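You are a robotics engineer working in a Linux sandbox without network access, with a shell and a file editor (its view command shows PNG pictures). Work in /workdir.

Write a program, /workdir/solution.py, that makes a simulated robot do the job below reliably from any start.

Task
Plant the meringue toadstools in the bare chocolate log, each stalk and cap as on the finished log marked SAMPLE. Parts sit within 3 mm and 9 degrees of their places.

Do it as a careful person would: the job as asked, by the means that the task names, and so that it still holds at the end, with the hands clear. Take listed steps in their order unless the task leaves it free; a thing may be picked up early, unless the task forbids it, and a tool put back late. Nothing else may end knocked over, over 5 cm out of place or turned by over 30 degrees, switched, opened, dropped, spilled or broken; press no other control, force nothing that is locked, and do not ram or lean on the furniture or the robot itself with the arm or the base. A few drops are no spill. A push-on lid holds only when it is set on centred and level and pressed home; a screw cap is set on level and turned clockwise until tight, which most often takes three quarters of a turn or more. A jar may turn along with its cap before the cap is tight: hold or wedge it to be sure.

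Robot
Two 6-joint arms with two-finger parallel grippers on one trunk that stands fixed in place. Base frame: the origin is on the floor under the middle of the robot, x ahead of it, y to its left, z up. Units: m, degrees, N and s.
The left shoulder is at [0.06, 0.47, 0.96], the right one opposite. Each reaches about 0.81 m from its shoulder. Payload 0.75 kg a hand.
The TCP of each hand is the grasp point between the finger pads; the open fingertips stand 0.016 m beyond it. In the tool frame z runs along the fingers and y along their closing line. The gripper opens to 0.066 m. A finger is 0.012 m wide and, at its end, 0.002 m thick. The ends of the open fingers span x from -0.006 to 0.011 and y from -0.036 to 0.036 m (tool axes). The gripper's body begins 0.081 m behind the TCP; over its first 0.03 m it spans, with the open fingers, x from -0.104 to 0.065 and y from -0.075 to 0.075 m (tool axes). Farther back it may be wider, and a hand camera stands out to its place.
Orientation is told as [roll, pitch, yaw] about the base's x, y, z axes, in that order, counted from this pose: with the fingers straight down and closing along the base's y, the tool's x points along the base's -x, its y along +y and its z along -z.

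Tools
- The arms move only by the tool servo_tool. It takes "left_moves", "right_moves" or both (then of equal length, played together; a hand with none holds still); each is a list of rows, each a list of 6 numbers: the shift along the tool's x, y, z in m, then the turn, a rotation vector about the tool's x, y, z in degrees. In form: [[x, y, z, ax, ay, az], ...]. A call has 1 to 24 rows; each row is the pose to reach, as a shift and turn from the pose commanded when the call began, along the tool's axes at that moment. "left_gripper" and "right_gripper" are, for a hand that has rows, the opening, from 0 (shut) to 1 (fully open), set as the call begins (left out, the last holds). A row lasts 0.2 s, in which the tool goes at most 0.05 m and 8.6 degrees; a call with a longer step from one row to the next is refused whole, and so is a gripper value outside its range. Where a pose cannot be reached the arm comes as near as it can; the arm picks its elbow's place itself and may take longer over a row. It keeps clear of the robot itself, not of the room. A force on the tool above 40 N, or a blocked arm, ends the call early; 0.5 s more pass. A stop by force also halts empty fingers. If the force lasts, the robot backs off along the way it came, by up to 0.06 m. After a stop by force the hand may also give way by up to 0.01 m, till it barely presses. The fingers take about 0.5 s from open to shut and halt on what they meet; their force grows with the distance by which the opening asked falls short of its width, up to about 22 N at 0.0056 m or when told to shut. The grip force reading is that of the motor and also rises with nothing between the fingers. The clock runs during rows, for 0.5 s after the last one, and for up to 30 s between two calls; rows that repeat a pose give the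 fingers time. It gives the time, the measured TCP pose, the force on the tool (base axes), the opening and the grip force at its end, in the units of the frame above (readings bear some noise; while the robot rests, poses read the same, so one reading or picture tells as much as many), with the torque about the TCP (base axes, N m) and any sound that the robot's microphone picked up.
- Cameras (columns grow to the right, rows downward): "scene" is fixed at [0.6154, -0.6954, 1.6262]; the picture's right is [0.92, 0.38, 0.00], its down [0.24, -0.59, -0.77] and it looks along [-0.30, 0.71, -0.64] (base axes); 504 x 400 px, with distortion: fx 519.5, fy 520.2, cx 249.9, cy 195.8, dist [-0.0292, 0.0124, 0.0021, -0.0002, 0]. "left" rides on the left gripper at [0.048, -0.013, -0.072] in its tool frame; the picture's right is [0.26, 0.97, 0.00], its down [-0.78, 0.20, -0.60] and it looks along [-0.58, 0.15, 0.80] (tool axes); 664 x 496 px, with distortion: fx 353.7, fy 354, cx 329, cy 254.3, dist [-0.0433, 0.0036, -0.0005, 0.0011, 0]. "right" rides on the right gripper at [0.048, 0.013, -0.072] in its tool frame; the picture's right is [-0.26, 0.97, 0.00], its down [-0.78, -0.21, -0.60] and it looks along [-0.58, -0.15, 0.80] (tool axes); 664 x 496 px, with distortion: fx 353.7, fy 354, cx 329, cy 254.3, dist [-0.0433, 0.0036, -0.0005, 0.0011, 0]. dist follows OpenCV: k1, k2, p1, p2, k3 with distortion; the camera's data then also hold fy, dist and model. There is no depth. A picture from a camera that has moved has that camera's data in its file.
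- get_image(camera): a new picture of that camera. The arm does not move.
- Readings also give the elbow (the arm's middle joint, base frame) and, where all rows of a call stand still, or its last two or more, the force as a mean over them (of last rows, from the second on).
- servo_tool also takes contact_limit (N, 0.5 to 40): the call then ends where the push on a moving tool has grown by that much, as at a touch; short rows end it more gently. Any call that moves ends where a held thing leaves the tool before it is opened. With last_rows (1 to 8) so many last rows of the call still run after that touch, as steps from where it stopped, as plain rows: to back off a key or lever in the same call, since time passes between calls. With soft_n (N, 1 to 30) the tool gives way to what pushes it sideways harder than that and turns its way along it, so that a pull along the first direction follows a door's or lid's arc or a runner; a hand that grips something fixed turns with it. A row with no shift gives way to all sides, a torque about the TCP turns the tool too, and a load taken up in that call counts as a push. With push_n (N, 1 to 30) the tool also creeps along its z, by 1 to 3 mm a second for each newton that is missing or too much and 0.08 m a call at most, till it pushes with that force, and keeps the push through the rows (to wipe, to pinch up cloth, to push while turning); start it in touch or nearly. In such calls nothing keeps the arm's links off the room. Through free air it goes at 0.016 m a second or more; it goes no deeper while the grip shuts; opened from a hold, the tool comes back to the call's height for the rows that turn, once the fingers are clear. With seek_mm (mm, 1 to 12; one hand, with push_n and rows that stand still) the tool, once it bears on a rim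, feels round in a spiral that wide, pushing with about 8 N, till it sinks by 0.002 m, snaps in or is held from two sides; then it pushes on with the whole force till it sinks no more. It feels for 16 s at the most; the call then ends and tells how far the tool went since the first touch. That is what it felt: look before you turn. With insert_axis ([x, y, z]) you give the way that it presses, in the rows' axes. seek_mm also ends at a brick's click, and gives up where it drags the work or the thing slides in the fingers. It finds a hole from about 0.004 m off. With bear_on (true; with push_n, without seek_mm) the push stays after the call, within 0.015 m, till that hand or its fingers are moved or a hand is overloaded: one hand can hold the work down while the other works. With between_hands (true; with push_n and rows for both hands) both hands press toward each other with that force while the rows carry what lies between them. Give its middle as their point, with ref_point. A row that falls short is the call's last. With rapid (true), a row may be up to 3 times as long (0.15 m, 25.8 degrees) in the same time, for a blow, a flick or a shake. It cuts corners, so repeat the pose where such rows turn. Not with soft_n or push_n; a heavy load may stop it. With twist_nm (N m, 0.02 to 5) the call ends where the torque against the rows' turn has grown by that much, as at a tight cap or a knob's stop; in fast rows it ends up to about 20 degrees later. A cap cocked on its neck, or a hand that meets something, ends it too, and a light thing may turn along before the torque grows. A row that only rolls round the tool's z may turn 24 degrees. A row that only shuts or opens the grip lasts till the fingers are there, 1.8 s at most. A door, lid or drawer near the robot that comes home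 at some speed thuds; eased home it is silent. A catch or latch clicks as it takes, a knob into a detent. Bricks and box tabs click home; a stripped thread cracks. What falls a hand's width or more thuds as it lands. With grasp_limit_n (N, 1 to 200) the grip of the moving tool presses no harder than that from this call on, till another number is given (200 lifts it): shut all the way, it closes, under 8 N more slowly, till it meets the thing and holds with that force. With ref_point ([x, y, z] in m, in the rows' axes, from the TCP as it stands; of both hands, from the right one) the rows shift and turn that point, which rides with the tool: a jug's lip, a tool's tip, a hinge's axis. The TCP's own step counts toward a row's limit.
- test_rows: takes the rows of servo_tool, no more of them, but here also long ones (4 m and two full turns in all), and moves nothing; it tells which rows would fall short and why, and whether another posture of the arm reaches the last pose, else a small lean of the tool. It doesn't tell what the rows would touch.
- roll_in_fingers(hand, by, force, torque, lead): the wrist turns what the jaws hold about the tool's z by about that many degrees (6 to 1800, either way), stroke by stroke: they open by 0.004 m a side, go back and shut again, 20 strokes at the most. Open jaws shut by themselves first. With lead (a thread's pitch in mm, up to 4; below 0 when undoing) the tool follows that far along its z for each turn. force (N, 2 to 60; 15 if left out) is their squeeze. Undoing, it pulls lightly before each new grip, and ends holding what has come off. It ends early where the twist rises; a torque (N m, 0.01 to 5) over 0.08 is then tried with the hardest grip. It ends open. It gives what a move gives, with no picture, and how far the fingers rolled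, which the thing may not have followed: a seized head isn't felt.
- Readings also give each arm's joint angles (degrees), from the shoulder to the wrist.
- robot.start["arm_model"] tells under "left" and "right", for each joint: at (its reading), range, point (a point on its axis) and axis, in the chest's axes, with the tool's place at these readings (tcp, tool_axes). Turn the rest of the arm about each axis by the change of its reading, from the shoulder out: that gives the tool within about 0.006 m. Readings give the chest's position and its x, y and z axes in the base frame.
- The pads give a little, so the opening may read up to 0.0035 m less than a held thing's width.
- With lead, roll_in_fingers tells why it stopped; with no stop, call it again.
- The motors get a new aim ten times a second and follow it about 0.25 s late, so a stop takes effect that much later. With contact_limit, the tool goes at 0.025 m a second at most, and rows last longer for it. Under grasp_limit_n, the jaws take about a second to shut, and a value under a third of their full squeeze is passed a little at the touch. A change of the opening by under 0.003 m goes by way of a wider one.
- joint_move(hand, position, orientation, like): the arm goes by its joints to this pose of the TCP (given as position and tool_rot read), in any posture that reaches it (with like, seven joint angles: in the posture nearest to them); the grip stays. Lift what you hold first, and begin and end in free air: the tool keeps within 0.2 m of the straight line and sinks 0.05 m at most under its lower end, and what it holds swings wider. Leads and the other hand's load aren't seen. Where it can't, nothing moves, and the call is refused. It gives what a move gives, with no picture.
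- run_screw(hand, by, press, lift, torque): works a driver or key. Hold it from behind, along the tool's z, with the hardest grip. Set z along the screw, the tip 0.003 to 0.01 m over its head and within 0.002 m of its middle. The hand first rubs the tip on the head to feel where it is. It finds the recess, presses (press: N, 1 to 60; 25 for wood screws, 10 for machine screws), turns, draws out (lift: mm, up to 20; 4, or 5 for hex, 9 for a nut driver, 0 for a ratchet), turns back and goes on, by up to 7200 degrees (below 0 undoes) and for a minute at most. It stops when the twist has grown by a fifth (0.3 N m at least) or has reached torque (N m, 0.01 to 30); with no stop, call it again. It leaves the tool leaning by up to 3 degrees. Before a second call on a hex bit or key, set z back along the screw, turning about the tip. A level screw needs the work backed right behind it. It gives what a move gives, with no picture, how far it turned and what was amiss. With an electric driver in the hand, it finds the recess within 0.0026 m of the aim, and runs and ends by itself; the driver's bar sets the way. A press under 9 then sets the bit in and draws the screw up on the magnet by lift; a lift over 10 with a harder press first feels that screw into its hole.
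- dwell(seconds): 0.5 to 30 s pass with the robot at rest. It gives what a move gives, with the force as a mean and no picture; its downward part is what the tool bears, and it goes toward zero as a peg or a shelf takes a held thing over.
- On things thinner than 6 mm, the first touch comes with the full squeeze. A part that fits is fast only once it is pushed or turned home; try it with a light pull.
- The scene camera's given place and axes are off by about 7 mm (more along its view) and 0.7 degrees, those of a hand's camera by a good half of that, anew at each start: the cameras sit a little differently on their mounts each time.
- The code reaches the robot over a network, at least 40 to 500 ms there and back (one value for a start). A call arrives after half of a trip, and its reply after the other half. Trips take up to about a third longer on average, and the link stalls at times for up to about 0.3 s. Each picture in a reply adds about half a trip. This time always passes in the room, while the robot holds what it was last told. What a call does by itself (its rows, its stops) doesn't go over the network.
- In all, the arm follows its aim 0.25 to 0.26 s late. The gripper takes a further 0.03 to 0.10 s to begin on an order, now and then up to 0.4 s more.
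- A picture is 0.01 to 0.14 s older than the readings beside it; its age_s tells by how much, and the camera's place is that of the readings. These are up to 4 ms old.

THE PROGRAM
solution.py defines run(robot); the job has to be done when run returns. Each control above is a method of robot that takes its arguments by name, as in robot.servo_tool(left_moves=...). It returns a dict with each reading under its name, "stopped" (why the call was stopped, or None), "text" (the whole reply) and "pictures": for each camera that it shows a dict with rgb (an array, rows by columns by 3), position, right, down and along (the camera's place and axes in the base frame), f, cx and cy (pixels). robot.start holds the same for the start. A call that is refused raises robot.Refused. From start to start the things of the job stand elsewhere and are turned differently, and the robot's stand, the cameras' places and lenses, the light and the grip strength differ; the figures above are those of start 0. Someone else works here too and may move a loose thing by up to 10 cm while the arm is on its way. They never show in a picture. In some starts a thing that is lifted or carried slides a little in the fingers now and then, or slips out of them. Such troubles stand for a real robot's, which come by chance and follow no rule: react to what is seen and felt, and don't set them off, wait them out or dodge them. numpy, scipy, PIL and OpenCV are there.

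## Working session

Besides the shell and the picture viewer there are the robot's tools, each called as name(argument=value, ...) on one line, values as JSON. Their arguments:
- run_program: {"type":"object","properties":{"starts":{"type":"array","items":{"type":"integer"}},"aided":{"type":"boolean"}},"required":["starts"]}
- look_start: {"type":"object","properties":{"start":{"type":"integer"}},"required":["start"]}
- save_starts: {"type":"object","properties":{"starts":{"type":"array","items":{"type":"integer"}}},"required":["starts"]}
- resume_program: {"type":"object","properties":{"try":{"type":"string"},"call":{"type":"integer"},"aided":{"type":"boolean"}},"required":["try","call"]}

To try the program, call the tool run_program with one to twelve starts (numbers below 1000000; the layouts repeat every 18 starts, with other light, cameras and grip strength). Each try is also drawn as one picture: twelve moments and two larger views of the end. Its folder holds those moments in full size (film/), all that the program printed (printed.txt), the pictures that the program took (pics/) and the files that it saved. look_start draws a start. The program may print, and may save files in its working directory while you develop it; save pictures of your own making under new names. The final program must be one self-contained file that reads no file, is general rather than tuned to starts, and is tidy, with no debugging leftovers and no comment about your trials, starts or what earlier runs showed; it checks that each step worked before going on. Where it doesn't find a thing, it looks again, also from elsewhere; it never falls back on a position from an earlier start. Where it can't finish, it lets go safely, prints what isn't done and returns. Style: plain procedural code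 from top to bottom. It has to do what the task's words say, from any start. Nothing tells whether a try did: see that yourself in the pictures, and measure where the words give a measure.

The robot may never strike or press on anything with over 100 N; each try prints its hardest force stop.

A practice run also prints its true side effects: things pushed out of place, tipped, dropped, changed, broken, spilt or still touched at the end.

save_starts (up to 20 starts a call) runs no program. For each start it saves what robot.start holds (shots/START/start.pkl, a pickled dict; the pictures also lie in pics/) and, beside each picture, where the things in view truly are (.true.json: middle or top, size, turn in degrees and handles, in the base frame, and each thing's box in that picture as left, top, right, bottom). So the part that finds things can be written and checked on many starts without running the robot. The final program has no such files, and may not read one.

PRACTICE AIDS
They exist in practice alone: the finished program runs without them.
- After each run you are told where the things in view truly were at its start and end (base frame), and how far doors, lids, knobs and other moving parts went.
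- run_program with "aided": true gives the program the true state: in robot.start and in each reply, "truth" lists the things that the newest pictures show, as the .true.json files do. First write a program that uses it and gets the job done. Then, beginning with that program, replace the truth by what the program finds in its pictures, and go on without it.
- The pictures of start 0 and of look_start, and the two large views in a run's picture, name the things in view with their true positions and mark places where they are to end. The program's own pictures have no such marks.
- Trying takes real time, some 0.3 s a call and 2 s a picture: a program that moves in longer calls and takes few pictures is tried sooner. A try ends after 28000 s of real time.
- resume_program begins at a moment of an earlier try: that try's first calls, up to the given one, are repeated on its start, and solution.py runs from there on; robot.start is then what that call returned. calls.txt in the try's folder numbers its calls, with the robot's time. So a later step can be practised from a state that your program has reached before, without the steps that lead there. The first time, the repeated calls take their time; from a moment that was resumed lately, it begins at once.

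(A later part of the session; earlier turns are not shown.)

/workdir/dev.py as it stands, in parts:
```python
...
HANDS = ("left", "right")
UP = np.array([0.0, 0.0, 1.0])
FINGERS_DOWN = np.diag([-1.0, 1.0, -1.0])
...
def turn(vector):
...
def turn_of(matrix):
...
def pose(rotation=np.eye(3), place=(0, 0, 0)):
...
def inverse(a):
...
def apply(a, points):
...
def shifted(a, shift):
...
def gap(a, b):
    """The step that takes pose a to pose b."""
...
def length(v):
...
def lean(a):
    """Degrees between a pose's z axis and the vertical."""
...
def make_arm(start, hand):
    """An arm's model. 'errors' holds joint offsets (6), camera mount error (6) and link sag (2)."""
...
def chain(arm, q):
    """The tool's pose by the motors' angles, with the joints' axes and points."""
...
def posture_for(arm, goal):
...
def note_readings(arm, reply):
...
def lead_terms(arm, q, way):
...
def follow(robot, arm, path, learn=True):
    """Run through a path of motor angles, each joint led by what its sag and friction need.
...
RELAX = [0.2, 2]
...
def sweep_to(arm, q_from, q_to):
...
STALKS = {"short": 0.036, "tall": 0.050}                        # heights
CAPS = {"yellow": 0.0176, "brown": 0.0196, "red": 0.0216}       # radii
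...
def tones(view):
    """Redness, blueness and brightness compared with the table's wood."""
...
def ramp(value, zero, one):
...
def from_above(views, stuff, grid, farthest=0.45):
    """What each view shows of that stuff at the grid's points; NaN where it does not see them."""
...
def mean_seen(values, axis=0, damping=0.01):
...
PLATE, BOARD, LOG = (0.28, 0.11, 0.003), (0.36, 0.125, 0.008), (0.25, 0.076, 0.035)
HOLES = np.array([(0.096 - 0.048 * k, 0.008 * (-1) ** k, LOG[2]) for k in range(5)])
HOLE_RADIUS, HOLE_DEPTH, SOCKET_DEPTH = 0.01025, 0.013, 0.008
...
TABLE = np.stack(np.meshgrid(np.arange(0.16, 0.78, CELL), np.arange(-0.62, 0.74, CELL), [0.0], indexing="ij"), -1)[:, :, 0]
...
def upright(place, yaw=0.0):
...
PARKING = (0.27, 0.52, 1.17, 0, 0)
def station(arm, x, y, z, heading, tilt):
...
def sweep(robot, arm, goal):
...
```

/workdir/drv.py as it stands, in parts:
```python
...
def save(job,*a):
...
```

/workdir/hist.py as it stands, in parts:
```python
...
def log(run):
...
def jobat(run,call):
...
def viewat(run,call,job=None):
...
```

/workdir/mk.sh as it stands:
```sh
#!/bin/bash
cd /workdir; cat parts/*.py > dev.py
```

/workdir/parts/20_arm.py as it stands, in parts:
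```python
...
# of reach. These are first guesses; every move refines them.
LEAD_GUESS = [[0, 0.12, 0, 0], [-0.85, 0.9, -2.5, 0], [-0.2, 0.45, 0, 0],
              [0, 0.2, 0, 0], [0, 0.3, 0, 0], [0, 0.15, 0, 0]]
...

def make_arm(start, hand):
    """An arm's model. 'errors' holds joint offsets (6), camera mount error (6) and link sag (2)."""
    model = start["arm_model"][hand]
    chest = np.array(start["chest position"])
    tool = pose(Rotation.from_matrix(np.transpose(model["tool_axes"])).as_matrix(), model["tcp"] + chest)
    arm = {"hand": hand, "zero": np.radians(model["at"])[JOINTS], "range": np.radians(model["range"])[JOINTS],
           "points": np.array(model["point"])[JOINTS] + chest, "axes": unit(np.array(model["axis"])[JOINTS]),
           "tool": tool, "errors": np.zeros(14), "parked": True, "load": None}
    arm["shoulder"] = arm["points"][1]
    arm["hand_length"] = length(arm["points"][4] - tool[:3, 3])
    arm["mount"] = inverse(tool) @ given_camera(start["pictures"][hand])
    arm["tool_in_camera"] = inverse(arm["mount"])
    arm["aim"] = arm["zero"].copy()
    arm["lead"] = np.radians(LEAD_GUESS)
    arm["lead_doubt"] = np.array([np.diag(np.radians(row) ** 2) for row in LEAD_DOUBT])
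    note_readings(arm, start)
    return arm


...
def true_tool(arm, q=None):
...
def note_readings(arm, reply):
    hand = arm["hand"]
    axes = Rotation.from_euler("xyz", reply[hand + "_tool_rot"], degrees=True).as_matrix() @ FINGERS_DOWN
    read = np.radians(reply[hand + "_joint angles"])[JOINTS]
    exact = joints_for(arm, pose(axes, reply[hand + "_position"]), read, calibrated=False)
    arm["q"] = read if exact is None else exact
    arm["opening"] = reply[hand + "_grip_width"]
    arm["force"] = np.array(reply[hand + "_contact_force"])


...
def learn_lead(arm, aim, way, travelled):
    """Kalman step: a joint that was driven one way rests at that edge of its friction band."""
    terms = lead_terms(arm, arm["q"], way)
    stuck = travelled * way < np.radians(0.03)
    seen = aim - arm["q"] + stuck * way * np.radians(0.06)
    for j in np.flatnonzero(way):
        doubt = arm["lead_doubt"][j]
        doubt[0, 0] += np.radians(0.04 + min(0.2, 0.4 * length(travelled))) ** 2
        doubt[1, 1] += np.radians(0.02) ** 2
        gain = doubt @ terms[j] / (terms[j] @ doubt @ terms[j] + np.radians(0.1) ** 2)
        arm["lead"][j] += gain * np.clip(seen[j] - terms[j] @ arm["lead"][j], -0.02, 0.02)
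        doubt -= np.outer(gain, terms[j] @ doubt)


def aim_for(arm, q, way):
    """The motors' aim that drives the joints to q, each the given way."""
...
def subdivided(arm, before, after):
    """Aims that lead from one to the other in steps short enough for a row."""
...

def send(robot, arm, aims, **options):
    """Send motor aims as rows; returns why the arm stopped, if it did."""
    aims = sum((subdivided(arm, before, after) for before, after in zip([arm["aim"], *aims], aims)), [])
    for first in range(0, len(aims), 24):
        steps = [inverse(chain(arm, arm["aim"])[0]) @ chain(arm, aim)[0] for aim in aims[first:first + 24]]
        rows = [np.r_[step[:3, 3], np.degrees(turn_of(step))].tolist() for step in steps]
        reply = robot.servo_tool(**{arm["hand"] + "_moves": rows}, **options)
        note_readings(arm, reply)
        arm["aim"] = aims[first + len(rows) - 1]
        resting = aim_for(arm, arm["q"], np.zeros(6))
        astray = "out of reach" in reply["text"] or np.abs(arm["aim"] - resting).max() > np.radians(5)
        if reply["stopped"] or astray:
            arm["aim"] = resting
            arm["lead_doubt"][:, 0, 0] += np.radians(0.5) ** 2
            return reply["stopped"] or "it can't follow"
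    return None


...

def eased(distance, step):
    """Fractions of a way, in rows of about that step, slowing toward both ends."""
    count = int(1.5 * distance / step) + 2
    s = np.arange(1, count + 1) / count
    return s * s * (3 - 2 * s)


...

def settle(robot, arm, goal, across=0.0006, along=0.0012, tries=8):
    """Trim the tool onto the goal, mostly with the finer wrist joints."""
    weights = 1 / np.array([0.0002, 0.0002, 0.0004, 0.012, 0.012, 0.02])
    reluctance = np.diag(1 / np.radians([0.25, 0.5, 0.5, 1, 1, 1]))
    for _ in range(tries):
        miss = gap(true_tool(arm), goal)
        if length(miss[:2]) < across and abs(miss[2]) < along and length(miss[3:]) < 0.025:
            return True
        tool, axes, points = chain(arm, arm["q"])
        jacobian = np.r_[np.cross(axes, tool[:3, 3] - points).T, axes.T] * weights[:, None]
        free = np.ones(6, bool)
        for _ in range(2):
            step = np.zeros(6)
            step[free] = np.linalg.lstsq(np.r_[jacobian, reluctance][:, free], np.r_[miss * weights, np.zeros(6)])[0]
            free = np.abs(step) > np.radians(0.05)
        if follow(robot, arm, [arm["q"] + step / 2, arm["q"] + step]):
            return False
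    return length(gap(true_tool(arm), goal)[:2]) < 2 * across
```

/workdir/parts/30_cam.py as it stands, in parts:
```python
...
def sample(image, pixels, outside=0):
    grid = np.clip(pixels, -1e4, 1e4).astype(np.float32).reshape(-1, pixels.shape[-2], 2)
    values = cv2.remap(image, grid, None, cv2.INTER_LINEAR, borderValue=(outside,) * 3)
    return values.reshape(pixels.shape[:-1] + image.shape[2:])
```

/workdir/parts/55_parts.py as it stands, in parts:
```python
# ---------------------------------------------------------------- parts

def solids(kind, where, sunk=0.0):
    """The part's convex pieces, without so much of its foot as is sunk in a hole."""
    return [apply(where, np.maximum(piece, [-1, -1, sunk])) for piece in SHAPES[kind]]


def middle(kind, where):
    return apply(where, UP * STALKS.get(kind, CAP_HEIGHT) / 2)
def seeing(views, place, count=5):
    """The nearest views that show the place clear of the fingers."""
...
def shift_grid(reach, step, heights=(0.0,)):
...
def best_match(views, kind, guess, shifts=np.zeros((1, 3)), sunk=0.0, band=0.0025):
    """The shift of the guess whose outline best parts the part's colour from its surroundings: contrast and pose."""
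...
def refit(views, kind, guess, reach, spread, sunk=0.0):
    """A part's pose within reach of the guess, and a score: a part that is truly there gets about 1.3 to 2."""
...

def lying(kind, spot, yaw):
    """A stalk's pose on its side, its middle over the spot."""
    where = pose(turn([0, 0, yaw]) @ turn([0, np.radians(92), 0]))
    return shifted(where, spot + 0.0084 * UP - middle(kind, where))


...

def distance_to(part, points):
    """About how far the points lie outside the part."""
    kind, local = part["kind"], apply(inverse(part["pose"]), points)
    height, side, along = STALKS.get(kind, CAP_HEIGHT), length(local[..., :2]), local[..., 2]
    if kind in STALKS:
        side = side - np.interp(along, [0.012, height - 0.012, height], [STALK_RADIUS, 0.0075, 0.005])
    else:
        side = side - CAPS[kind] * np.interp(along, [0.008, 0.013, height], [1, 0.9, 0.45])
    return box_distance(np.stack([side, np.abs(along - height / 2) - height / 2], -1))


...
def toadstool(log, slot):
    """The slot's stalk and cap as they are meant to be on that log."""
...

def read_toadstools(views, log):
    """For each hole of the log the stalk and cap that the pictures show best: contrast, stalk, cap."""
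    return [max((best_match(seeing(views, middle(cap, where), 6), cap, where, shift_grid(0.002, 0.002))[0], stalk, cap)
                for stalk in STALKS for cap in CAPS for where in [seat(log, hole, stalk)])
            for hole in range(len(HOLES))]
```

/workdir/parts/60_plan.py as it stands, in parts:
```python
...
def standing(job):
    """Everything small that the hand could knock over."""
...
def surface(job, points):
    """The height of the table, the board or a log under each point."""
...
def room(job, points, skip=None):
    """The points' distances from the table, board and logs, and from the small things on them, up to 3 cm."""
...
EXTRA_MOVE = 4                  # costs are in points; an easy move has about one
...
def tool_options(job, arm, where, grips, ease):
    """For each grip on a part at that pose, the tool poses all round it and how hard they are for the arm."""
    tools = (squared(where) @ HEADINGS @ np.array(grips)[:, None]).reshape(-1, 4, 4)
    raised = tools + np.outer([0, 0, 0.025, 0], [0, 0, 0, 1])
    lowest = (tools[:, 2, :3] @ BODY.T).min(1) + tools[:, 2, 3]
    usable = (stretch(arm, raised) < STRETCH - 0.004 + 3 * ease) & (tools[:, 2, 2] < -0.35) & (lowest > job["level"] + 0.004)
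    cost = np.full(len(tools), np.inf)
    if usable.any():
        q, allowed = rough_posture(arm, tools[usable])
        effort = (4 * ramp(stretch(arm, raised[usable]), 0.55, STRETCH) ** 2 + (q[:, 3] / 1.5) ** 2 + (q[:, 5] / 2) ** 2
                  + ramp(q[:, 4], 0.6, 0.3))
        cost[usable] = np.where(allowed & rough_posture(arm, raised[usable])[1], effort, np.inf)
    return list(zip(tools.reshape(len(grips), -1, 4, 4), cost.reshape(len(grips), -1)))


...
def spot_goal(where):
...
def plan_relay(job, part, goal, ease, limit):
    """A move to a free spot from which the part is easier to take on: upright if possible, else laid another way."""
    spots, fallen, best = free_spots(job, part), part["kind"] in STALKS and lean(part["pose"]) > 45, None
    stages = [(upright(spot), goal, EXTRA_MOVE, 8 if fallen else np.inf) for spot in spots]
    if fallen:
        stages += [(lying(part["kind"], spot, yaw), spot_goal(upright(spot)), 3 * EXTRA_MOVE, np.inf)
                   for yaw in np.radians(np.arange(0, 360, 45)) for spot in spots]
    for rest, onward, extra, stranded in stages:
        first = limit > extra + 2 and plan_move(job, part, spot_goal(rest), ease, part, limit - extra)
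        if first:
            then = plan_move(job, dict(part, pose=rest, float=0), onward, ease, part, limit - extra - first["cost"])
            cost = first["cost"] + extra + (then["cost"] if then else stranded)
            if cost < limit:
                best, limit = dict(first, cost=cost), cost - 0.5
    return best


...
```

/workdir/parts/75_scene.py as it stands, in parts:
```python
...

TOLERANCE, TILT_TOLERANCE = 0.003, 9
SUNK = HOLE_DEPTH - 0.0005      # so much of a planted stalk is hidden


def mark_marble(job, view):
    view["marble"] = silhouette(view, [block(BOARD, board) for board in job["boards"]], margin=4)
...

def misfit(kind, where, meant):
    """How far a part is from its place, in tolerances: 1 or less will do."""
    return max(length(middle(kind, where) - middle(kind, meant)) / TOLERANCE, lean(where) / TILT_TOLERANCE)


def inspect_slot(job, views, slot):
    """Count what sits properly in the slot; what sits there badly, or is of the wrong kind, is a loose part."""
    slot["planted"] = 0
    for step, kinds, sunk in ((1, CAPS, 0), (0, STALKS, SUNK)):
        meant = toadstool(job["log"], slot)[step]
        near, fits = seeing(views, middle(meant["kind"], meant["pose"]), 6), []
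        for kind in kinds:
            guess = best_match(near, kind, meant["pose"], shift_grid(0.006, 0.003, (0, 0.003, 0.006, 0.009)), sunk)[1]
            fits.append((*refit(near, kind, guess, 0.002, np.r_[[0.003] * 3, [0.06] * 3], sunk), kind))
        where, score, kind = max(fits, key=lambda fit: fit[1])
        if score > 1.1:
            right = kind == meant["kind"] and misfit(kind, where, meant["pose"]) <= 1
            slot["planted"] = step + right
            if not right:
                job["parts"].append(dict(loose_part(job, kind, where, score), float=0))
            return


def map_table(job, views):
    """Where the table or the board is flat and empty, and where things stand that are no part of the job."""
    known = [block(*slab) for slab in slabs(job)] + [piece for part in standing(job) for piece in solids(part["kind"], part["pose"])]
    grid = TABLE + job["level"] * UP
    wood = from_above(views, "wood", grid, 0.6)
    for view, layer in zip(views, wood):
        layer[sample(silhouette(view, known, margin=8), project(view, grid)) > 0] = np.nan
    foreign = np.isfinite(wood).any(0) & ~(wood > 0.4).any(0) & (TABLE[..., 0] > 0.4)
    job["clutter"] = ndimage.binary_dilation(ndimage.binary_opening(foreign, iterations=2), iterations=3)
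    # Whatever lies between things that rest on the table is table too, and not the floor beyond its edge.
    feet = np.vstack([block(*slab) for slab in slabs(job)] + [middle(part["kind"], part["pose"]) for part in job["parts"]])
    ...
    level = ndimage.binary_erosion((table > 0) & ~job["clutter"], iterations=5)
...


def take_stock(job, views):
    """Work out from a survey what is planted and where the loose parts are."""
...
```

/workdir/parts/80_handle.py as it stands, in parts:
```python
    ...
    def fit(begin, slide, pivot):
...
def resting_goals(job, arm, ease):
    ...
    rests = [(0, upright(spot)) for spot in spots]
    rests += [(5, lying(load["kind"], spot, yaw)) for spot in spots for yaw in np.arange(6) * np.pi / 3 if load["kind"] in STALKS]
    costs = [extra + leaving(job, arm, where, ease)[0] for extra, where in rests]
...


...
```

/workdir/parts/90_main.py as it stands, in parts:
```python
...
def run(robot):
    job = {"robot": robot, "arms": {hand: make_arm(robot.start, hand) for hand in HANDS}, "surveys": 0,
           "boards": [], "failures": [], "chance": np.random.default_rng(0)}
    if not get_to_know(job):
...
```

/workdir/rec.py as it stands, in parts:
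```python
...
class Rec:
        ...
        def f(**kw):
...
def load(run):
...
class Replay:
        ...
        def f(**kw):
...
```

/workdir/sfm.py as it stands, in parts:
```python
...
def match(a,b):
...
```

```bash
cd /workdir; cat > exp1.py <<'E'
import sys; sys.path.insert(0,'/workdir')
import dev, rec, pickle
from dev import *
np.set_printoptions(precision=2,suppress=True,linewidth=200)
def main(robot):
    robot=rec.Rec(robot); dev.RELAX[:]=[0.3,2]; rng=np.random.default_rng(0); D={}
    arms={h:make_arm(robot.start,h) for h in HANDS}
    for hand in ('right','left'):
        arm=arms[hand]; tool=chain(arm,arm['aim'])[0]
        r=robot.joint_move(hand=hand,position=tool[:3,3].tolist(),orientation=Rotation.from_matrix(tool[:3,:3]@FINGERS_DOWN).as_euler('xyz',degrees=True).tolist(),like=np.insert(np.degrees(arm['aim']),2,0).tolist())
        note_readings(arm,r); print('t',r['t'],'q-aim',np.degrees(arm['q']-arm['aim']),r['stopped'])
        sweep(robot,arm,station(arm,*PARKING))
    old=dev.learn_lead
    def ll(arm,aim,way,tr):
        D.setdefault(arm['hand'],[]).append((arm['q'].copy(),aim.copy(),way.copy(),tr.copy(),lead_terms(arm,arm['q'],way))); old(arm,aim,way,tr)
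    dev.learn_lead=ll
    for hand,arm in arms.items():
        out=[]
        for k in range(24):
            place=(rng.uniform(.25,.55),rng.uniform(0.05,0.5),rng.uniform(1.07,1.12),rng.uniform(-50,20),rng.uniform(0,40))
            q=posture_for(arm,station(arm,*place)); follow(robot,arm,sweep_to(arm,arm['q'],q)); out.append(np.r_[np.degrees(arm['q']-q),1000*gap(chain(arm,q)[0],chain(arm,arm['q'])[0])[:3]])
        sweep(robot,arm,station(arm,*PARKING))
        print(hand,'mean',np.mean(out[6:],0),'sd',np.std(out[6:],0))
    pickle.dump(D,open('D.pkl','wb')); robot.save()
E
```

```text
(no output)
```

run_program(starts=[10,3,7], aided=true)

```text
start 10: the program ran to its end; ended at 220 s after 57 calls; force stops 0; side effects: none; picture: runs/017_start10/film.png
truly, at the start (base frame, m): bare chocolate log middle [0.534, -0.074, 0.918], turned -90.0 degrees; tall toadstool stalk middle [0.292, -0.339, 0.925], turned 129.0 degrees; red toadstool cap middle [0.294, 0.174, 0.909], turned -18.0 degrees; short toadstool stalk middle [0.398, 0.015, 0.926], turned 43.0 degrees; yellow toadstool cap middle [0.389, -0.08, 0.917], turned -21.0 degrees; tall toadstool stalk middle [0.311, -0.002, 0.933], turned 149.0 degrees; brown toadstool cap middle [0.373, 0.152, 0.909], turned 110.0 degrees; short toadstool stalk middle [0.484, -0.338, 0.918], turned 78.0 degrees; red toadstool cap middle [0.356, -0.263, 0.917], turned 164.0 degrees; tall toadstool stalk middle [0.243, 0.025, 0.908], turned 82.0 degrees; yellow toadstool cap middle [0.386, -0.177, 0.917], turned -43.0 degrees; marble meringue board middle [0.331, -0.123, 0.904], turned -93.0 degrees; finished toadstool log middle [0.5, 0.24, 0.941], turned -90.0 degrees
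truly, at the end (base frame, m): bare chocolate log middle [0.534, -0.074, 0.918], turned -90.0 degrees; tall toadstool stalk middle [0.292, -0.339, 0.925], turned 129.0 degrees; red toadstool cap middle [0.294, 0.174, 0.909], turned -18.0 degrees; short toadstool stalk middle [0.398, 0.015, 0.926], turned 43.0 degrees; yellow toadstool cap middle [0.389, -0.08, 0.917], turned -21.0 degrees; tall toadstool stalk middle [0.311, -0.002, 0.933], turned 149.0 degrees; brown toadstool cap middle [0.373, 0.152, 0.909], turned 110.0 degrees; short toadstool stalk middle [0.484, -0.338, 0.918], turned 78.0 degrees; red toadstool cap middle [0.356, -0.263, 0.917], turned 164.0 degrees; tall toadstool stalk middle [0.243, 0.025, 0.908], turned 82.0 degrees; yellow toadstool cap middle [0.386, -0.177, 0.917], turned -43.0 degrees; brown food colour cap middle [0.595, -0.663, 0.965], turned -90.0 degrees; brown food colour bottle middle [0.595, -0.663, 0.932], turned -90.0 degrees; finished toadstool log middle [0.5, 0.24, 0.941], turned -90.0 degrees
t 0.9 q-aim [-0.01  0.04  0.14  0.06 -0.06  0.05] None
t 6.5 q-aim [-0.02  0.33  0.19  0.09  0.05 -0.03] None
left mean [-0.    0.01 -0.02 -0.01  0.02  0.01 -0.05  0.09 -0.22] sd [0.17 0.3  0.47 0.13 0.28 0.25 1.07 1.51 1.63]
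right mean [-0.    0.    0.06  0.01 -0.04  0.   -0.08 -0.07 -0.34] sd [0.15 0.34 0.39 0.22 0.33 0.14 1.55 0.79 1.79]

start 3: the program ran to its end; ended at 211 s after 57 calls; force stops 0; side effects: none; picture: runs/017_start3/film.png
truly, at the start (base frame, m): bare chocolate log middle [0.578, 0.098, 0.918], turned 75.0 degrees; tall toadstool stalk middle [0.475, -0.161, 0.925], turned -126.0 degrees; red toadstool cap middle [0.313, -0.02, 0.917], turned -47.0 degrees; short toadstool stalk middle [0.277, 0.071, 0.926], turned -152.0 degrees; yellow toadstool cap middle [0.285, -0.165, 0.909], turned -13.0 degrees; tall toadstool stalk middle [0.394, 0.319, 0.925], turned 82.0 degrees; brown toadstool cap middle [0.281, 0.17, 0.917], turned -124.0 degrees; short toadstool stalk middle [0.446, 0.091, 0.918], turned -159.0 degrees; red toadstool cap middle [0.443, 0.157, 0.909], turned 132.0 degrees; tall toadstool stalk middle [0.355, 0.352, 0.925], turned 157.0 degrees; yellow toadstool cap middle [0.435, -0.02, 0.909], turned 98.0 degrees; marble meringue board middle [0.335, 0.09, 0.904], turned -90.0 degrees; finished toadstool log middle [0.5, 0.44, 0.941], turned -90.0 degrees
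truly, at the end (base frame, m): bare chocolate log middle [0.578, 0.098, 0.918], turned 75.0 degrees; tall toadstool stalk middle [0.475, -0.161, 0.925], turned -126.0 degrees; red toadstool cap middle [0.313, -0.02, 0.917], turned -47.0 degrees; short toadstool stalk middle [0.277, 0.071, 0.926], turned -152.0 degrees; yellow toadstool cap middle [0.285, -0.165, 0.909], turned -13.0 degrees; tall toadstool stalk middle [0.394, 0.319, 0.925], turned 82.0 degrees; brown toadstool cap middle [0.281, 0.17, 0.917], turned -124.0 degrees; short toadstool stalk middle [0.446, 0.091, 0.918], turned -159.0 degrees; red toadstool cap middle [0.443, 0.157, 0.909], turned 132.0 degrees; tall toadstool stalk middle [0.355, 0.352, 0.925], turned 157.0 degrees; yellow toadstool cap middle [0.435, -0.02, 0.909], turned 98.0 degrees; finished toadstool log middle [0.5, 0.44, 0.941], turned -90.0 degrees; brown food colour cap middle [0.596, -0.463, 0.965], turned -90.0 degrees; brown food colour bottle middle [0.596, -0.463, 0.932], turned -90.0 degrees
t 0.8 q-aim [-0.03  0.17  0.05  0.08  0.05  0.  ] None
t 6.7 q-aim [ 0.06  0.17 -0.02 -0.05  0.02  0.01] None
left mean [ 0.02 -0.01  0.03 -0.03 -0.02  0.04 -0.14  0.05 -0.13] sd [0.13 0.23 0.26 0.19 0.26 0.22 0.84 0.75 1.52]
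right mean [ 0.   -0.01  0.03  0.   -0.01  0.01 -0.23 -0.09 -0.22] sd [0.15 0.22 0.22 0.26 0.16 0.19 0.81 0.94 1.47]

start 7: the program ran to its end; ended at 219 s after 57 calls; force stops 0; side effects: none; picture: runs/017_start7/film.png
truly, at the start (base frame, m): bare chocolate log middle [0.49, 0.01, 0.918], turned -90.0 degrees; tall toadstool stalk middle [0.616, 0.069, 0.925], turned 71.0 degrees; red toadstool cap middle [0.467, -0.179, 0.909], turned -37.0 degrees; short toadstool stalk middle [0.37, 0.038, 0.926], turned -118.0 degrees; yellow toadstool cap middle [0.274, -0.241, 0.909], turned 8.0 degrees; tall toadstool stalk middle [0.417, 0.222, 0.925], turned -137.0 degrees; brown toadstool cap middle [0.344, -0.112, 0.917], turned -63.0 degrees; short toadstool stalk middle [0.395, -0.271, 0.918], turned 62.0 degrees; red toadstool cap middle [0.36, 0.304, 0.909], turned -115.0 degrees; tall toadstool stalk middle [0.411, -0.155, 0.925], turned -95.0 degrees; yellow toadstool cap middle [0.258, 0.019, 0.914], turned -96.0 degrees; marble meringue board middle [0.335, -0.01, 0.904], turned -90.0 degrees; finished toadstool log middle [0.5, 0.34, 0.941], turned -90.0 degrees
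truly, at the end (base frame, m): bare chocolate log middle [0.49, 0.01, 0.918], turned -90.0 degrees; tall toadstool stalk middle [0.616, 0.069, 0.925], turned 71.0 degrees; red toadstool cap middle [0.467, -0.179, 0.909], turned -37.0 degrees; short toadstool stalk middle [0.37, 0.038, 0.926], turned -118.0 degrees; yellow toadstool cap middle [0.274, -0.241, 0.909], turned 8.0 degrees; tall toadstool stalk middle [0.417, 0.222, 0.925], turned -137.0 degrees; brown toadstool cap middle [0.344, -0.112, 0.917], turned -63.0 degrees; short toadstool stalk middle [0.395, -0.271, 0.918], turned 62.0 degrees; red toadstool cap middle [0.36, 0.304, 0.909], turned -115.0 degrees; tall toadstool stalk middle [0.411, -0.155, 0.925], turned -95.0 degrees; yellow toadstool cap middle [0.258, 0.019, 0.914], turned -96.0 degrees; finished toadstool log middle [0.5, 0.34, 0.941], turned -90.0 degrees; brown food colour cap middle [0.596, -0.563, 0.965], turned -90.0 degrees; brown food colour bottle middle [0.596, -0.563, 0.932], turned -90.0 degrees
t 0.9 q-aim [-0.02  0.09 -0.02  0.09  0.05  0.  ] None
t 6.4 q-aim [ 0.03  0.21 -0.02 -0.02  0.1   0.02] None
left mean [-0.   -0.01  0.   -0.01 -0.01  0.02 -0.09  0.12 -0.  ] sd [0.1  0.16 0.3  0.22 0.23 0.16 0.76 0.87 1.5 ]
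right mean [ 0.    0.02  0.01 -0.01 -0.    0.01 -0.15  0.08 -0.48] sd [0.13 0.24 0.25 0.2  0.16 0.13 1.12 0.81 1.27]
```

```bash
cd /workdir; python - <<'E'
import pickle,numpy as np
np.set_printoptions(precision=2,suppress=True,linewidth=200)
A=[]
for s in (10,3,7):
    D=pickle.load(open(f'runs/017_start{s}/D.pkl','rb'))
    for h,R in D.items():
        row=[]
        for j in range(6):
            X=np.array([r[4][j] for r in R]); y=np.degrees([r[1][j]-r[0][j] for r in R])
            c=np.linalg.lstsq(X,y,rcond=None)[0]; row.append(np.r_[c,np.std(y-X@c)])
        A.append(row)
A=np.array(A)
for j in range(6): print(j,'mean',A[:,j].mean(0),'sd',A[:,j].std(0),'| sag',A[:,j,0],'fric',A[:,j,1])
# joint angle vs pose consistency
import rec,dev
from dev import *
L=rec.load('runs/017_start10'); 
print(L[0][2]['right_joint angles'],L[0][2]['arm_model']['right']['at'],L[0][2]['right_tool_rot'],L[0][2]['right_position'],L[0][2]['arm_model']['right']['tcp'])
E
```

```text
0 mean [-0.01  0.15 -0.08  0.08  0.09] sd [0.03 0.04 0.37 0.22 0.02] | sag [-0.06 -0.02 -0.04  0.05 -0.   -0.01] fric [0.15 0.21 0.18 0.1  0.1  0.15]
1 mean [-1.38  1.14 -3.5   1.88  0.16] sd [0.09 0.06 0.97 0.58 0.04] | sag [-1.53 -1.44 -1.31 -1.42 -1.3  -1.28] fric [1.22 1.04 1.13 1.09 1.18 1.19]
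2 mean [-0.31  0.31  0.57 -0.91  0.21] sd [0.11 0.09 0.87 0.47 0.06] | sag [-0.21 -0.17 -0.39 -0.23 -0.43 -0.41] fric [0.4  0.23 0.36 0.24 0.19 0.41]
3 mean [-0.02  0.17 -0.2  -0.06  0.14] sd [0.05 0.06 0.5  0.29 0.01] | sag [ 0.04 -0.08  0.03 -0.09  0.   -0.04] fric [0.08 0.09 0.22 0.21 0.15 0.23]
4 mean [-0.16  0.12 -0.78 -0.37  0.15] sd [0.04 0.07 0.25 0.28 0.03] | sag [-0.16 -0.22 -0.12 -0.2  -0.15 -0.13] fric [ 0.17  0.13  0.1   0.11  0.22 -0.02]
5 mean [-0.01  0.15  0.01  0.14  0.15] sd [0.04 0.04 0.39 0.36 0.03] | sag [-0.02  0.03 -0.05  0.06 -0.05 -0.03] fric [0.13 0.11 0.22 0.12 0.14 0.18]
[49.9, 7.1, 0.0, 69.2, 0.0, 104.3, 49.8] [49.9, 7.13, 0.0, 69.18, 0.04, 104.3, 49.82] [-0.4, 0.4, 0.0] [0.3082, -0.175, 1.1216] [0.3084, -0.1749, 0.1616]
```

```bash
cd /workdir; python - <<'E'
def sub(path,old,new):
    s=open(path).read(); assert s.count(old)==1,(path,old,s.count(old)); open(path,'w').write(s.replace(old,new))
def between(path,a,b,new):
    s=open(path).read(); i=s.index(a); j=s.index(b,i) if b else len(s); open(path,'w').write(s[:i]+new+s[j:])
P='parts/20_arm.py'
between(P,'LEAD_GUESS =','def make_arm','''LEAD_GUESS = [[0, 0.15, 0, 0], [-1.38, 1.14, -3.5, 1.8], [-0.3, 0.35, 0.3, -0.6],
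              [0, 0.17, 0, 0], [-0.16, 0.17, -0.7, 0], [0, 0.15, 0, 0]]
LEAD_DOUBT = [[0.05, 0.06, 0.1, 0.1], [0.15, 0.15, 0.8, 0.5], [0.15, 0.15, 0.8, 0.4],
              [0.06, 0.08, 0.2, 0.1], [0.08, 0.1, 0.3, 0.2], [0.05, 0.06, 0.1, 0.1]]


''')
sub(P,'''def make_arm(start, hand):
    """An arm's model. 'errors' holds joint offsets (6), camera mount error (6) and link sag (2)."""
    model = start["arm_model"][hand]
''','''def make_arm(robot, hand):
    """An arm's model. 'errors' holds joint offsets (6), camera mount error (6) and link sag (2)."""
    start = robot.start
    model = start["arm_model"][hand]
''')
sub(P,'''    arm["aim"] = arm["zero"].copy()
''','')
sub(P,'''    note_readings(arm, start)
    return arm''','''    note_readings(arm, start)
    hold_here(robot, arm)
    return arm''')
sub(P,'''np.radians(0.04 + min(0.2, 0.4 * length(travelled))) ** 2''','''np.radians(0.035 + min(0.06, 0.2 * length(travelled))) ** 2''')
sub(P,'''    arm["force"] = np.array(reply[hand + "_contact_force"])
''','')
between(P,'def send','def eased','''def hold_here(robot, arm):
    """Rows count from the pose last commanded, so command a known one: that which keeps the arm where it is."""
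    arm["aim"] = aim_for(arm, arm["q"], np.zeros(6))
    tool = chain(arm, arm["aim"])[0]
    angles = Rotation.from_matrix(tool[:3, :3] @ FINGERS_DOWN).as_euler("xyz", degrees=True)
    try:
        note_readings(arm, robot.joint_move(hand=arm["hand"], position=tool[:3, 3].tolist(), orientation=angles.tolist(),
                                            like=np.insert(np.degrees(arm["aim"]), 2, 0).tolist()))
    except robot.Refused as refusal:
        print(arm["hand"], "arm:", refusal)


def send(robot, arm, aims, **options):
    """Send motor aims as rows; returns why the arm stopped, if it did."""
    aims = sum((subdivided(arm, before, after) for before, after in zip([arm["aim"], *aims], aims)), [])
    for first in range(0, len(aims), 24):
        steps = [inverse(chain(arm, arm["aim"])[0]) @ chain(arm, aim)[0] for aim in aims[first:first + 24]]
        rows = [np.r_[step[:3, 3], np.degrees(turn_of(step))].tolist() for step in steps]
        reply = robot.servo_tool(**{arm["hand"] + "_moves": rows}, **options)
        note_readings(arm, reply)
        arm["aim"] = aims[first + len(rows) - 1]
        if reply["stopped"] or "out of reach" in reply["text"] or np.abs(arm["aim"] - arm["q"]).max() > np.radians(10):
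            stopped = reply["stopped"] or "it can't follow"
            print(arm["hand"], "arm stopped:", stopped)
            hold_here(robot, arm)
            return stopped
    return None


def follow(robot, arm, path, learn=True):
    """Run through a path of motor angles, each joint led by what its sag and friction need.

    The last row takes most of the lead for friction off again, as the joints would creep on under it.
    """
    begin = arm["q"].copy()
    anchor, way, aims = begin.copy(), np.zeros(6), []
    for q in path:
        moved = np.abs(q - anchor) > np.radians(0.025)
        way[moved], anchor[moved] = np.sign(q - anchor)[moved], q[moved]
        aims.append(np.where(way == 0, arm["aim"], aim_for(arm, q, way)))
    slack = np.where(way == 0, arm["aim"], aim_for(arm, path[-1], 0.3 * way))
    stopped = send(robot, arm, aims + aims[-1:] * 2 + [slack])
    if learn and not stopped:
        learn_lead(arm, aims[-1], way, arm["q"] - begin)
    return stopped


''')
between(P,'def settle',None,'''def settle(robot, arm, goal, point, across, along):
    """Trim the tool onto the goal, mostly with the finer wrist joints; what counts is that point of the tool."""
    weights = 1 / np.array([0.0002, 0.0002, 0.0004, 0.012, 0.012, 0.02])
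    reluctance = np.diag(1 / np.radians([0.25, 0.5, 0.5, 1, 1, 1]))
    for attempt in range(9):
        miss = gap(true_tool(arm) @ pose(place=point), goal @ pose(place=point))
        slack = 1 + max(attempt - 5, 0) / 3
        if length(miss[:2]) < slack * across and abs(miss[2]) < slack * along and length(miss[3:]) < slack * 0.025:
            return True
        if attempt == 8 or length(miss[:3]) > 0.015 or length(miss[3:]) > 0.12:
            break
        tool, axes, points = chain(arm, arm["q"])
        jacobian = np.r_[np.cross(axes, apply(tool, point) - points).T, axes.T] * weights[:, None]
        free = np.ones(6, bool)
        for _ in range(2):
            step = np.zeros(6)
            step[free] = np.linalg.lstsq(np.r_[jacobian, reluctance][:, free], np.r_[miss * weights, np.zeros(6)], rcond=None)[0]
            free = np.abs(step) > np.radians(0.05)
        if follow(robot, arm, [arm["q"] + step / 2, arm["q"] + step]):
            return False
    return length(miss[:3]) < 0.0025


def dipped(arm, q, point, height):
    """Motor angles that bring a point of the tool to that height by the shoulder alone, which keeps it in line."""
    q = q.copy()
    for _ in range(3):
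        place = apply(true_tool(arm, q), point)
        q[1] += (place[2] - height) / length((place - arm["shoulder"])[:2])
    return q


''')

sub('parts/30_cam.py','''    grid = np.clip(pixels, -1e4, 1e4).astype(np.float32).reshape(-1, pixels.shape[-2], 2)
''','''    if not pixels.size:
        return np.zeros(pixels.shape[:-1] + image.shape[2:], image.dtype)
    grid = np.clip(pixels, -1e4, 1e4).astype(np.float32).reshape(-1, pixels.shape[-2], 2)
''')
sub('parts/60_plan.py','''                  + ramp(q[:, 4], 0.6, 0.3))''','''                  + ramp(q[:, 4], 0.6, 0.3) + 2 * ramp(q[:, 4], 1.85, 2.1))''')
sub('parts/90_main.py','make_arm(robot.start, hand)','make_arm(robot, hand)')
sub('parts/90_main.py','''"failures": [],''','''"failures": [], "alarms": [],''')
E
./mk.sh; python -c "import dev"
```

```text
(no output)
```

```bash
cd /workdir; python - <<'E'
def sub(path,old,new):
    s=open(path).read(); assert s.count(old)==1,(path,old,s.count(old)); open(path,'w').write(s.replace(old,new))
def between(path,a,b,new):
    s=open(path).read(); i=s.index(a); j=s.index(b,i) if b else len(s); open(path,'w').write(s[:i]+new+s[j:])
P='parts/55_parts.py'
between(P,'def lying','def distance_to','''def best_fits(views, kind, guesses, shifts, count, sunk=0.0):
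    """Poses and scores that the most promising of these guesses lead to."""
    rough = sorted((best_match(views, kind, guess, shifts, sunk, band=0.0035) for guess in guesses), key=lambda match: -match[0])
    finer = [best_match(views, kind, guess, shift_grid(0.006, 0.002, (-0.002, 0, 0.002)), sunk)[1] for _, guess in rough[:count]]
    return [refit(views, kind, guess, 0, np.r_[0.004, 0.004, 0.003, [0.15] * 3], sunk) for guess in finer]


def attitudes(tilts, step):
    """Every way of leaning by these tilts, all round in that step (degrees)."""
    return [turn([0, 0, yaw]) @ turn([0, np.radians(tilt), 0])
            for tilt in tilts for yaw in np.radians(np.arange(0, 360, step if tilt % 180 else 360))]


def resting(kind, spot, attitude=np.eye(3)):
    """The part's pose in that attitude, its middle over the spot and its lowest point as high as the spot."""
    where = pose(attitude)
    return shifted(where, spot - middle(kind, where) * [1, 1, 0] - np.vstack(solids(kind, where))[:, 2].min() * UP)


def part_at(job, views, kind, spot, ways):
    """The best fit of that kind of part resting near the spot in one of these ways."""
    heights = np.unique(np.round(surface(job, spot + shift_grid(0.016, 0.016)) - spot[2], 3))
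    fits = best_fits(views, kind, [resting(kind, spot, way) for way in ways], shift_grid(0.012, 0.004, heights), 4)
    parts = [loose_part(job, kind, *fit) for fit in fits]
    return max((part for part in parts if -0.008 < part["float"] < 0.005), key=lambda part: part["score"], default=dict(parts[0], score=0))


def loose_part(job, kind, where, score):
    """A part's record. 'float' is how far it seems to hover over what it rests on, 'sunk' how deep it is in a hole."""
    if lean(where) < 7:
        where = shifted(upright(middle(kind, where)), -middle(kind, np.eye(4)))
    x, y, z = apply(inverse(job["log"]), where[:3, 3])
    if length(HOLES[:, :2] - [x, y]).min() < 0.012 and z < 0.08:
        return {"kind": kind, "pose": where, "score": score, "float": 0, "sunk": np.clip(LOG[2] - z - 0.0005, 0, SUNK)}
    return {"kind": kind, "pose": where, "score": score, "float": room(job, np.vstack(solids(kind, where)))[0].min(), "sunk": 0}


def find_parts(job, views, kinds, area, least_views):
    """Parts of these kinds (the stalks, or one colour of cap) in that area of the table that aren't known yet."""
    if kinds[0] in STALKS:
        usual, unusual = attitudes((0, LYING), 15), attitudes((45, 65, 115, 135), 30)
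    else:
        usual, unusual = attitudes((0,), 0), attitudes((20, 40, 65, 150, 180), 45)
    ground = TABLE + surface(job, TABLE)[..., None] * UP
    layer = mean_seen(from_above(views, kinds[0], ground + 0.012 * UP), damping=0.4)
    blobs = ndimage.gaussian_filter(layer, 1) - ndimage.gaussian_filter(layer, 7)
    peaks = np.argwhere((blobs == ndimage.maximum_filter(blobs, 5)) & (blobs > 0.17) & area)
    known, found = standing(job), []
    for cell in sorted(map(tuple, peaks), key=lambda cell: -blobs[cell])[:24]:
        centre = ground[cell] + 0.012 * UP
        near = seeing(views, centre, 4)
        if len(near) >= least_views and all(distance_to(part, centre) > 0.004 for part in known + found):
            fits = [part_at(job, near, kind, ground[cell], usual) for kind in kinds]
            best = max(fits, key=lambda part: part["score"])
            if 0.6 < best["score"] < 1.65 and len(near) > 1:
                odd = max((part_at(job, near, kind, ground[cell], unusual) for kind in kinds), key=lambda part: part["score"])
                best = odd if odd["score"] > max(best["score"] + 0.1, 1.35) else best
            if best["score"] > 1.25 and all(distance_to(part, middle(best["kind"], best["pose"])) > 0.003 for part in known + found):
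                found.append(best)
    return found


''')
between(P,'def read_toadstools','def read_toadstools','''def misfit(kind, where, meant):
    """How far a part is from its place, in tolerances: 1 or less will do."""
    return max(length(middle(kind, where) - middle(kind, meant)) / TOLERANCE, lean(where) / TILT_TOLERANCE)


def at_seat(views, kind, meant):
    """Pose and score of such a part at its place, and whether it sits there properly rather than caught or askew."""
    sunk = SUNK * (kind in STALKS)
    where, score = refit(views, kind, meant, 0.002, np.r_[0.0015, 0.0015, 0.001, [0.03] * 3], sunk)
    pivot, inside = meant[:3, 3] + (HOLE_DEPTH if kind in STALKS else SOCKET_DEPTH) * UP, 0.002 if kind in STALKS else 0.006
    guesses = [pose(way, pivot - inside * way[:, 2]) for way in attitudes((0, 20, 40), 45)]
    caught, rival = max(best_fits(views, kind, guesses, shift_grid(0.004, 0.004), 3), key=lambda fit: fit[1])
    if rival > score + 0.1 and misfit(kind, caught, meant) > 1:
        return caught, rival, False
    return where, score, misfit(kind, where, meant) <= 1


''')
sub(P,'''# ---------------------------------------------------------------- parts

''','''# ---------------------------------------------------------------- parts

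TOLERANCE, TILT_TOLERANCE = 0.003, 9
SUNK = HOLE_DEPTH - 0.0005      # so much of a planted stalk is hidden
LYING = 92                      # the lean of a stalk on its side


''')
P='parts/75_scene.py'
sub(P,'''TOLERANCE, TILT_TOLERANCE = 0.003, 9
SUNK = HOLE_DEPTH - 0.0005      # so much of a planted stalk is hidden


''','')
between(P,'def misfit','def map_table','''def inspect_slot(job, views, slot):
    """Count what sits properly in the slot; what sits there badly, or is of the wrong kind, is a loose part."""
    slot["planted"] = 0
    for step, kinds in ((1, CAPS), (0, STALKS)):
        meant = toadstool(job["log"], slot)[step]
        near = seeing(views, middle(meant["kind"], meant["pose"]), 6)
        where, score, sits, kind = max(((*at_seat(near, kind, meant["pose"]), kind) for kind in kinds), key=lambda fit: fit[1])
        if score > 1.2:
            right = sits and kind == meant["kind"]
            slot["planted"] = step + right
            if not right:
                job["parts"].append(loose_part(job, kind, where, score))
            return


''')
sub('parts/60_plan.py','''    stages = [(upright(spot), goal,''','''    stages = [(upright(spot), goal,''')
sub('parts/60_plan.py','''        stages += [(lying(part["kind"], spot, yaw), spot_goal(upright(spot)), 3 * EXTRA_MOVE, np.inf)
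                   for yaw in np.radians(np.arange(0, 360, 45)) for spot in spots]''','''        stages += [(resting(part["kind"], spot, way), spot_goal(upright(spot)), 3 * EXTRA_MOVE, np.inf)
                   for way in attitudes((LYING,), 45) for spot in spots]''')
sub('parts/80_handle.py','''[(5, lying(load["kind"], spot, yaw)) for spot in spots for yaw in np.arange(6) * np.pi / 3 if load["kind"] in STALKS]''','''[(5, resting(load["kind"], spot, way)) for spot in spots for way in attitudes((LYING,), 60) if load["kind"] in STALKS]''')
E
./mk.sh
cat >> hist.py <<'E'
def surveys(run):
    """(call of the job saved after it, picture calls) of each survey"""
    L=log(run); out=[]; last=0
    for n in sorted(int(f.split('_')[-1][:-4]) for f in glob.glob(f'/workdir/runs/{run}/job_*.pkl')):
        s=pickle.load(open(f'/workdir/runs/{run}/job_{n}.pkl','rb'))['surveys']
        if s>last: out.append((n,[i for i in range(n+1) if L[i][0]=='get_image'][-20:]))
        last=s
    return out
def survey_views(run,n,calls):
    job=jobat(run,n); job.setdefault('alarms',[]); return job,[viewat(run,c,job) for c in calls]
def truth_of(views):
    T={}
    for v in views:
        for t in v['truth']:
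            if 'toadstool' in t['name'] and 'log' not in t['name']: T[(t['name'].split()[0],)+tuple(t['centre'])]=t
    return [(k[0],np.array(k[1:]),t.get('tilt',0)) for k,t in T.items()]
E
cat > an28.py <<'E'
"""take_stock on recorded surveys against the truth"""
from hist import *
import sys,time
for arg in sys.argv[1:]:
    run,*only=arg.split(':')
    for n,calls in surveys(run):
        if only and str(n) not in only: continue
        job,views=survey_views(run,n,calls); T=truth_of(views); t0=time.process_time()
        for v in views: tones(v)
        t1=time.process_time(); job['parts']=[]; S=[]
        old=dev.at_seat
        def spy(vs,k,m):
            r=old(vs,k,m); S.append((k,m,r)); return r
        dev.at_seat=spy; dev.take_stock(job,views); dev.at_seat=old
        print('==',run,n,'planted',[s['planted'] for s in job['slots']],'%.0f+%.0fs'%(t1-t0,time.process_time()-t1))
        seats=sorted({tuple(m[:3,3]) for k,m,r in S})
        print('   seats',' | '.join(' '.join('%s %.2f%s'%(k[0],r[1],'' if r[2] else '!%.0f'%lean(r[0])) for k,m,r in S if tuple(m[:3,3])==s and r[1]>.9) for s in seats if any(tuple(m[:3,3])==s and r[1]>.9 for k,m,r in S)))
        used=set()
        for p in job['parts']+[q for s in job['slots'] for q in toadstool(job['log'],s)[:s['planted']]]:
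            c=middle(p['kind'],p['pose']); i=min(range(len(T)),key=lambda i:length(T[i][1]-c)+(T[i][0]!=p['kind'])); used.add(i)
            d=length(T[i][1]-c)
            if d>0.009 or abs(lean(p['pose'])-T[i][2])>6 or p.get('score',2)<1.5 or 10<T[i][2]<85 or p.get('sunk'): print('   %s %s %s lean %.0f/%s off %.0f score %.2f'%('loose' if 'score' in p else 'PLANTED',p['kind'],c*1000,lean(p['pose']),T[i][2],d*1000,p.get('score',0)))
        for i,t in enumerate(T):
            if i not in used: print('   MISSED',t[0],t[1]*1000,t[2])
        sys.stdout.flush()
E
(python an28.py 014_start10 014_start4 014_start0 > v/a.txt 2>&1 &  python an28.py 014_start8 014_start5 > v/b.txt 2>&1; wait); cat v/a.txt v/b.txt
```

```text
Still running in the background as job /tmp/bash_jobs.1000/be3f5f97a603 (pid 4956).
```

```bash
cd /workdir; cat v/a.txt v/b.txt
```

```text
== 014_start10 43 planted [0, 0, 0, 0, 0] 1+81s
   seats 
== 014_start10 343 planted [2, 2, 0, 2, 2] 1+60s
   seats y 1.88 | r 1.88 | r 1.86 | s 1.27!35 t 1.66!40 | y 1.91
   loose tall [547.6 -67.2 953.8] lean 40/41 off 4 score 1.66
== 014_start10 385 planted [2, 2, 0, 2, 2] 1+59s
   seats y 1.89 | r 1.88 | r 1.83 | s 1.24!29 t 1.70!39 | y 1.89
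   loose tall [547.9 -67.5 953.7] lean 39/41 off 4 score 1.70
   loose brown [ 340.4 -143.8  918.2] lean 12/0 off 3 score 1.64
== 014_start10 446 planted [2, 2, 0, 1, 2] 1+66s
   seats y 1.84!33 | r 1.88 | r 1.81 | s 1.31!34 t 1.68!41 | y 1.89
   loose tall [548.1 -67.1 953.3] lean 41/42 off 3 score 1.68
   loose yellow [525.3 -32.  960. ] lean 33/28 off 3 score 1.84
== 014_start10 514 planted [2, 2, 0, 1, 2] 1+70s
   seats y 1.88!31 | r 1.89 | r 1.86 | s 1.14!43 t 0.93!44 | y 1.90
   loose yellow [524.5 -31.7 960.2] lean 31/28 off 3 score 1.88
   loose brown [529.5 -85.  954.6] lean 36/34 off 3 score 1.62
   MISSED tall [551. -64. 951.] 51
== 014_start10 562 planted [2, 2, 0, 1, 2] 1+65s
   seats y 1.89!32 | r 1.88 | r 1.82 | s 0.96!41 | y 1.89
   loose yellow [525.1 -31.7 959.9] lean 32/28 off 3 score 1.89
   loose brown [529.9 -85.5 954.1] lean 38/34 off 3 score 1.50
   MISSED tall [551. -64. 951.] 51
== 014_start10 610 planted [2, 2, 0, 1, 2] 1+62s
   seats y 1.89!33 | r 1.89 | r 1.83 | s 0.97!38 | y 1.90
   loose yellow [524.9 -31.9 960.2] lean 33/28 off 3 score 1.89
   loose brown [529.6 -85.5 954.7] lean 36/34 off 3 score 1.48
   MISSED tall [551. -64. 951.] 51
== 014_start10 652 planted [2, 2, 0, 1, 2] 1+62s
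   seats y 1.88!32 | r 1.88 | r 1.88 | s 1.22!44 t 0.99!44 | y 1.90
   loose short [552.8 -61.4 956.3] lean 44/0 off 47 score 1.22
   loose yellow [524.9 -31.7 960.2] lean 32/28 off 3 score 1.88
   loose brown [529.6 -84.9 954.8] lean 36/34 off 3 score 1.62
   MISSED tall [551. -64. 951.] 51
== 014_start8 44 planted [0, 0, 0, 0, 0] 1+69s
   seats 
   loose red [262.8 163.3 912.9] lean 14/17 off 3 score 1.82
== 014_start8 176 planted [0, 1, 0, 1, 0] 1+45s
   seats s 1.71 t 1.18 | s 1.75 t 1.23!34
   loose short [ 587.9 -462.8  913.3] lean 45/0 off 547 score 1.36
   loose red [262.8 163.4 913.2] lean 14/17 off 2 score 1.84
== 014_start8 224 planted [0, 1, 0, 1, 0] 1+57s
   seats s 1.76 t 1.11 | s 1.64 t 1.26
   loose red [262.6 163.4 912.4] lean 15/17 off 3 score 1.85
== 014_start8 272 planted [0, 1, 0, 1, 0] 1+69s
   seats s 1.73 t 1.31!38 | s 1.70 t 1.23!36
   loose tall [ 583.1 -459.8  921.7] lean 39/0 off 368 score 1.36
   loose short [ 631.1 -450.7  918.2] lean 48/0 off 535 score 1.37
   loose red [262.9 163.4 912.9] lean 15/17 off 3 score 1.84
== 014_start8 320 planted [0, 1, 0, 1, 0] 1+50s
   seats s 1.71 t 1.25 | s 1.74 t 1.15
   loose short [ 587.9 -462.5  913.4] lean 45/0 off 547 score 1.37
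   loose red [262.8 163.4 912.8] lean 14/17 off 3 score 1.82
== 014_start8 368 planted [0, 1, 0, 1, 0] 1+53s
   seats s 1.76 t 1.09 | s 1.66 t 1.25
   loose red [262.8 163.6 912.7] lean 15/17 off 3 score 1.85
== 014_start8 416 planted [0, 1, 0, 1, 0] 1+64s
   seats s 1.73 t 1.36!38 | s 1.70 t 1.27!36
   loose red [262.8 163.4 912.9] lean 15/17 off 3 score 1.84
== 014_start8 464 planted [0, 1, 0, 1, 0] 1+49s
   seats s 1.72 t 1.24 | s 1.74 t 1.25!34
   loose red [262.7 163.2 913.3] lean 14/17 off 2 score 1.83
== 014_start8 512 planted [0, 1, 0, 1, 0] 1+56s
   seats s 1.76 t 1.10 | s 1.66 t 1.25
   loose red [262.8 163.5 912.5] lean 15/17 off 3 score 1.86
```

```bash
cd /workdir; kill -- -$(cat /tmp/bash_jobs.1000/be3f5f97a603/pid); cat > prof.py <<'E'
from hist import *
import cProfile,pstats,sys
run='014_start10'; n,calls=surveys(run)[0]; job,views=survey_views(run,n,calls)
cProfile.run('dev.take_stock(job,views)','v/prof')
pstats.Stats('v/prof').sort_stats('cumtime').print_stats(32)
E
python prof.py | cut -c1-150 | grep -v "^$"; python -c "
import numpy,cv2,scipy;print(numpy.__version__,cv2.__version__,scipy.__version__,cv2.getNumThreads())"; env | grep -i thread; nproc
```

```text
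Tue Dec 22 00:48:21 2026    v/prof
         14464156 function calls (14366369 primitive calls) in 100.476 seconds
   Ordered by: cumulative time
   List reduced from 333 to 32 due to restriction <32>
   ncalls  tottime  percall  cumtime  percall filename:lineno(function)
        1    0.000    0.000  100.476  100.476 {built-in method builtins.exec}
        1    0.000    0.000  100.476  100.476 <string>:1(<module>)
        1    0.001    0.001  100.476  100.476 /workdir/dev.py:1343(take_stock)
      113    0.013    0.000   93.809    0.830 /workdir/dev.py:885(best_fits)
        4    0.015    0.004   86.458   21.614 /workdir/dev.py:922(find_parts)
       88    0.016    0.000   84.376    0.959 /workdir/dev.py:904(part_at)
     3973    0.881    0.000   66.090    0.017 /workdir/dev.py:855(best_match)
 1697/954    0.004    0.000   56.193    0.059 {built-in method builtins.max}
177456/80442    0.399    0.000   48.336    0.001 {built-in method builtins.sorted}
     3014    0.039    0.000   48.135    0.016 /workdir/dev.py:887(<genexpr>)
       52    0.000    0.000   44.184    0.850 /workdir/dev.py:940(<genexpr>)
    19948    9.049    0.000   39.636    0.002 /workdir/dev.py:411(outline)
      401    0.012    0.000   37.717    0.094 /workdir/dev.py:876(refit)
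    62880    3.642    0.000   32.594    0.001 /workdir/dev.py:861(<genexpr>)
    60586    3.835    0.000   30.431    0.001 /workdir/dev.py:353(project)
      295    0.007    0.000   28.500    0.097 /workdir/dev.py:868(fit_part)
      295    0.554    0.002   28.455    0.096 /workdir/dev.py:452(fit_edges)
     4228    0.112    0.000   26.196    0.006 /workdir/dev.py:869(edges)
    61356   13.941    0.000   18.944    0.000 /workdir/dev.py:358(distorted)
     4228    1.150    0.000   16.512    0.004 /workdir/dev.py:718(edges_across)
        5    0.000    0.000   12.640    2.528 /workdir/dev.py:1310(inspect_slot)
       35    0.000    0.000   12.007    0.343 /workdir/dev.py:1316(<genexpr>)
       25    0.005    0.000   12.007    0.480 /workdir/dev.py:979(at_seat)
    12684    1.534    0.000   10.372    0.001 /workdir/dev.py:435(scan)
   189156    7.618    0.000    7.699    0.000 /workdir/dev.py:43(apply)
    60586    1.082    0.000    7.521    0.000 /workdir/dev.py:381(sample)
    73730    1.617    0.000    5.975    0.000 /workdir/dev.py:391(flattened)
   138344    2.765    0.000    5.561    0.000 /workdir/dev.py:39(inverse)
2.3.5 4.12.0 1.16.1 2
2
```

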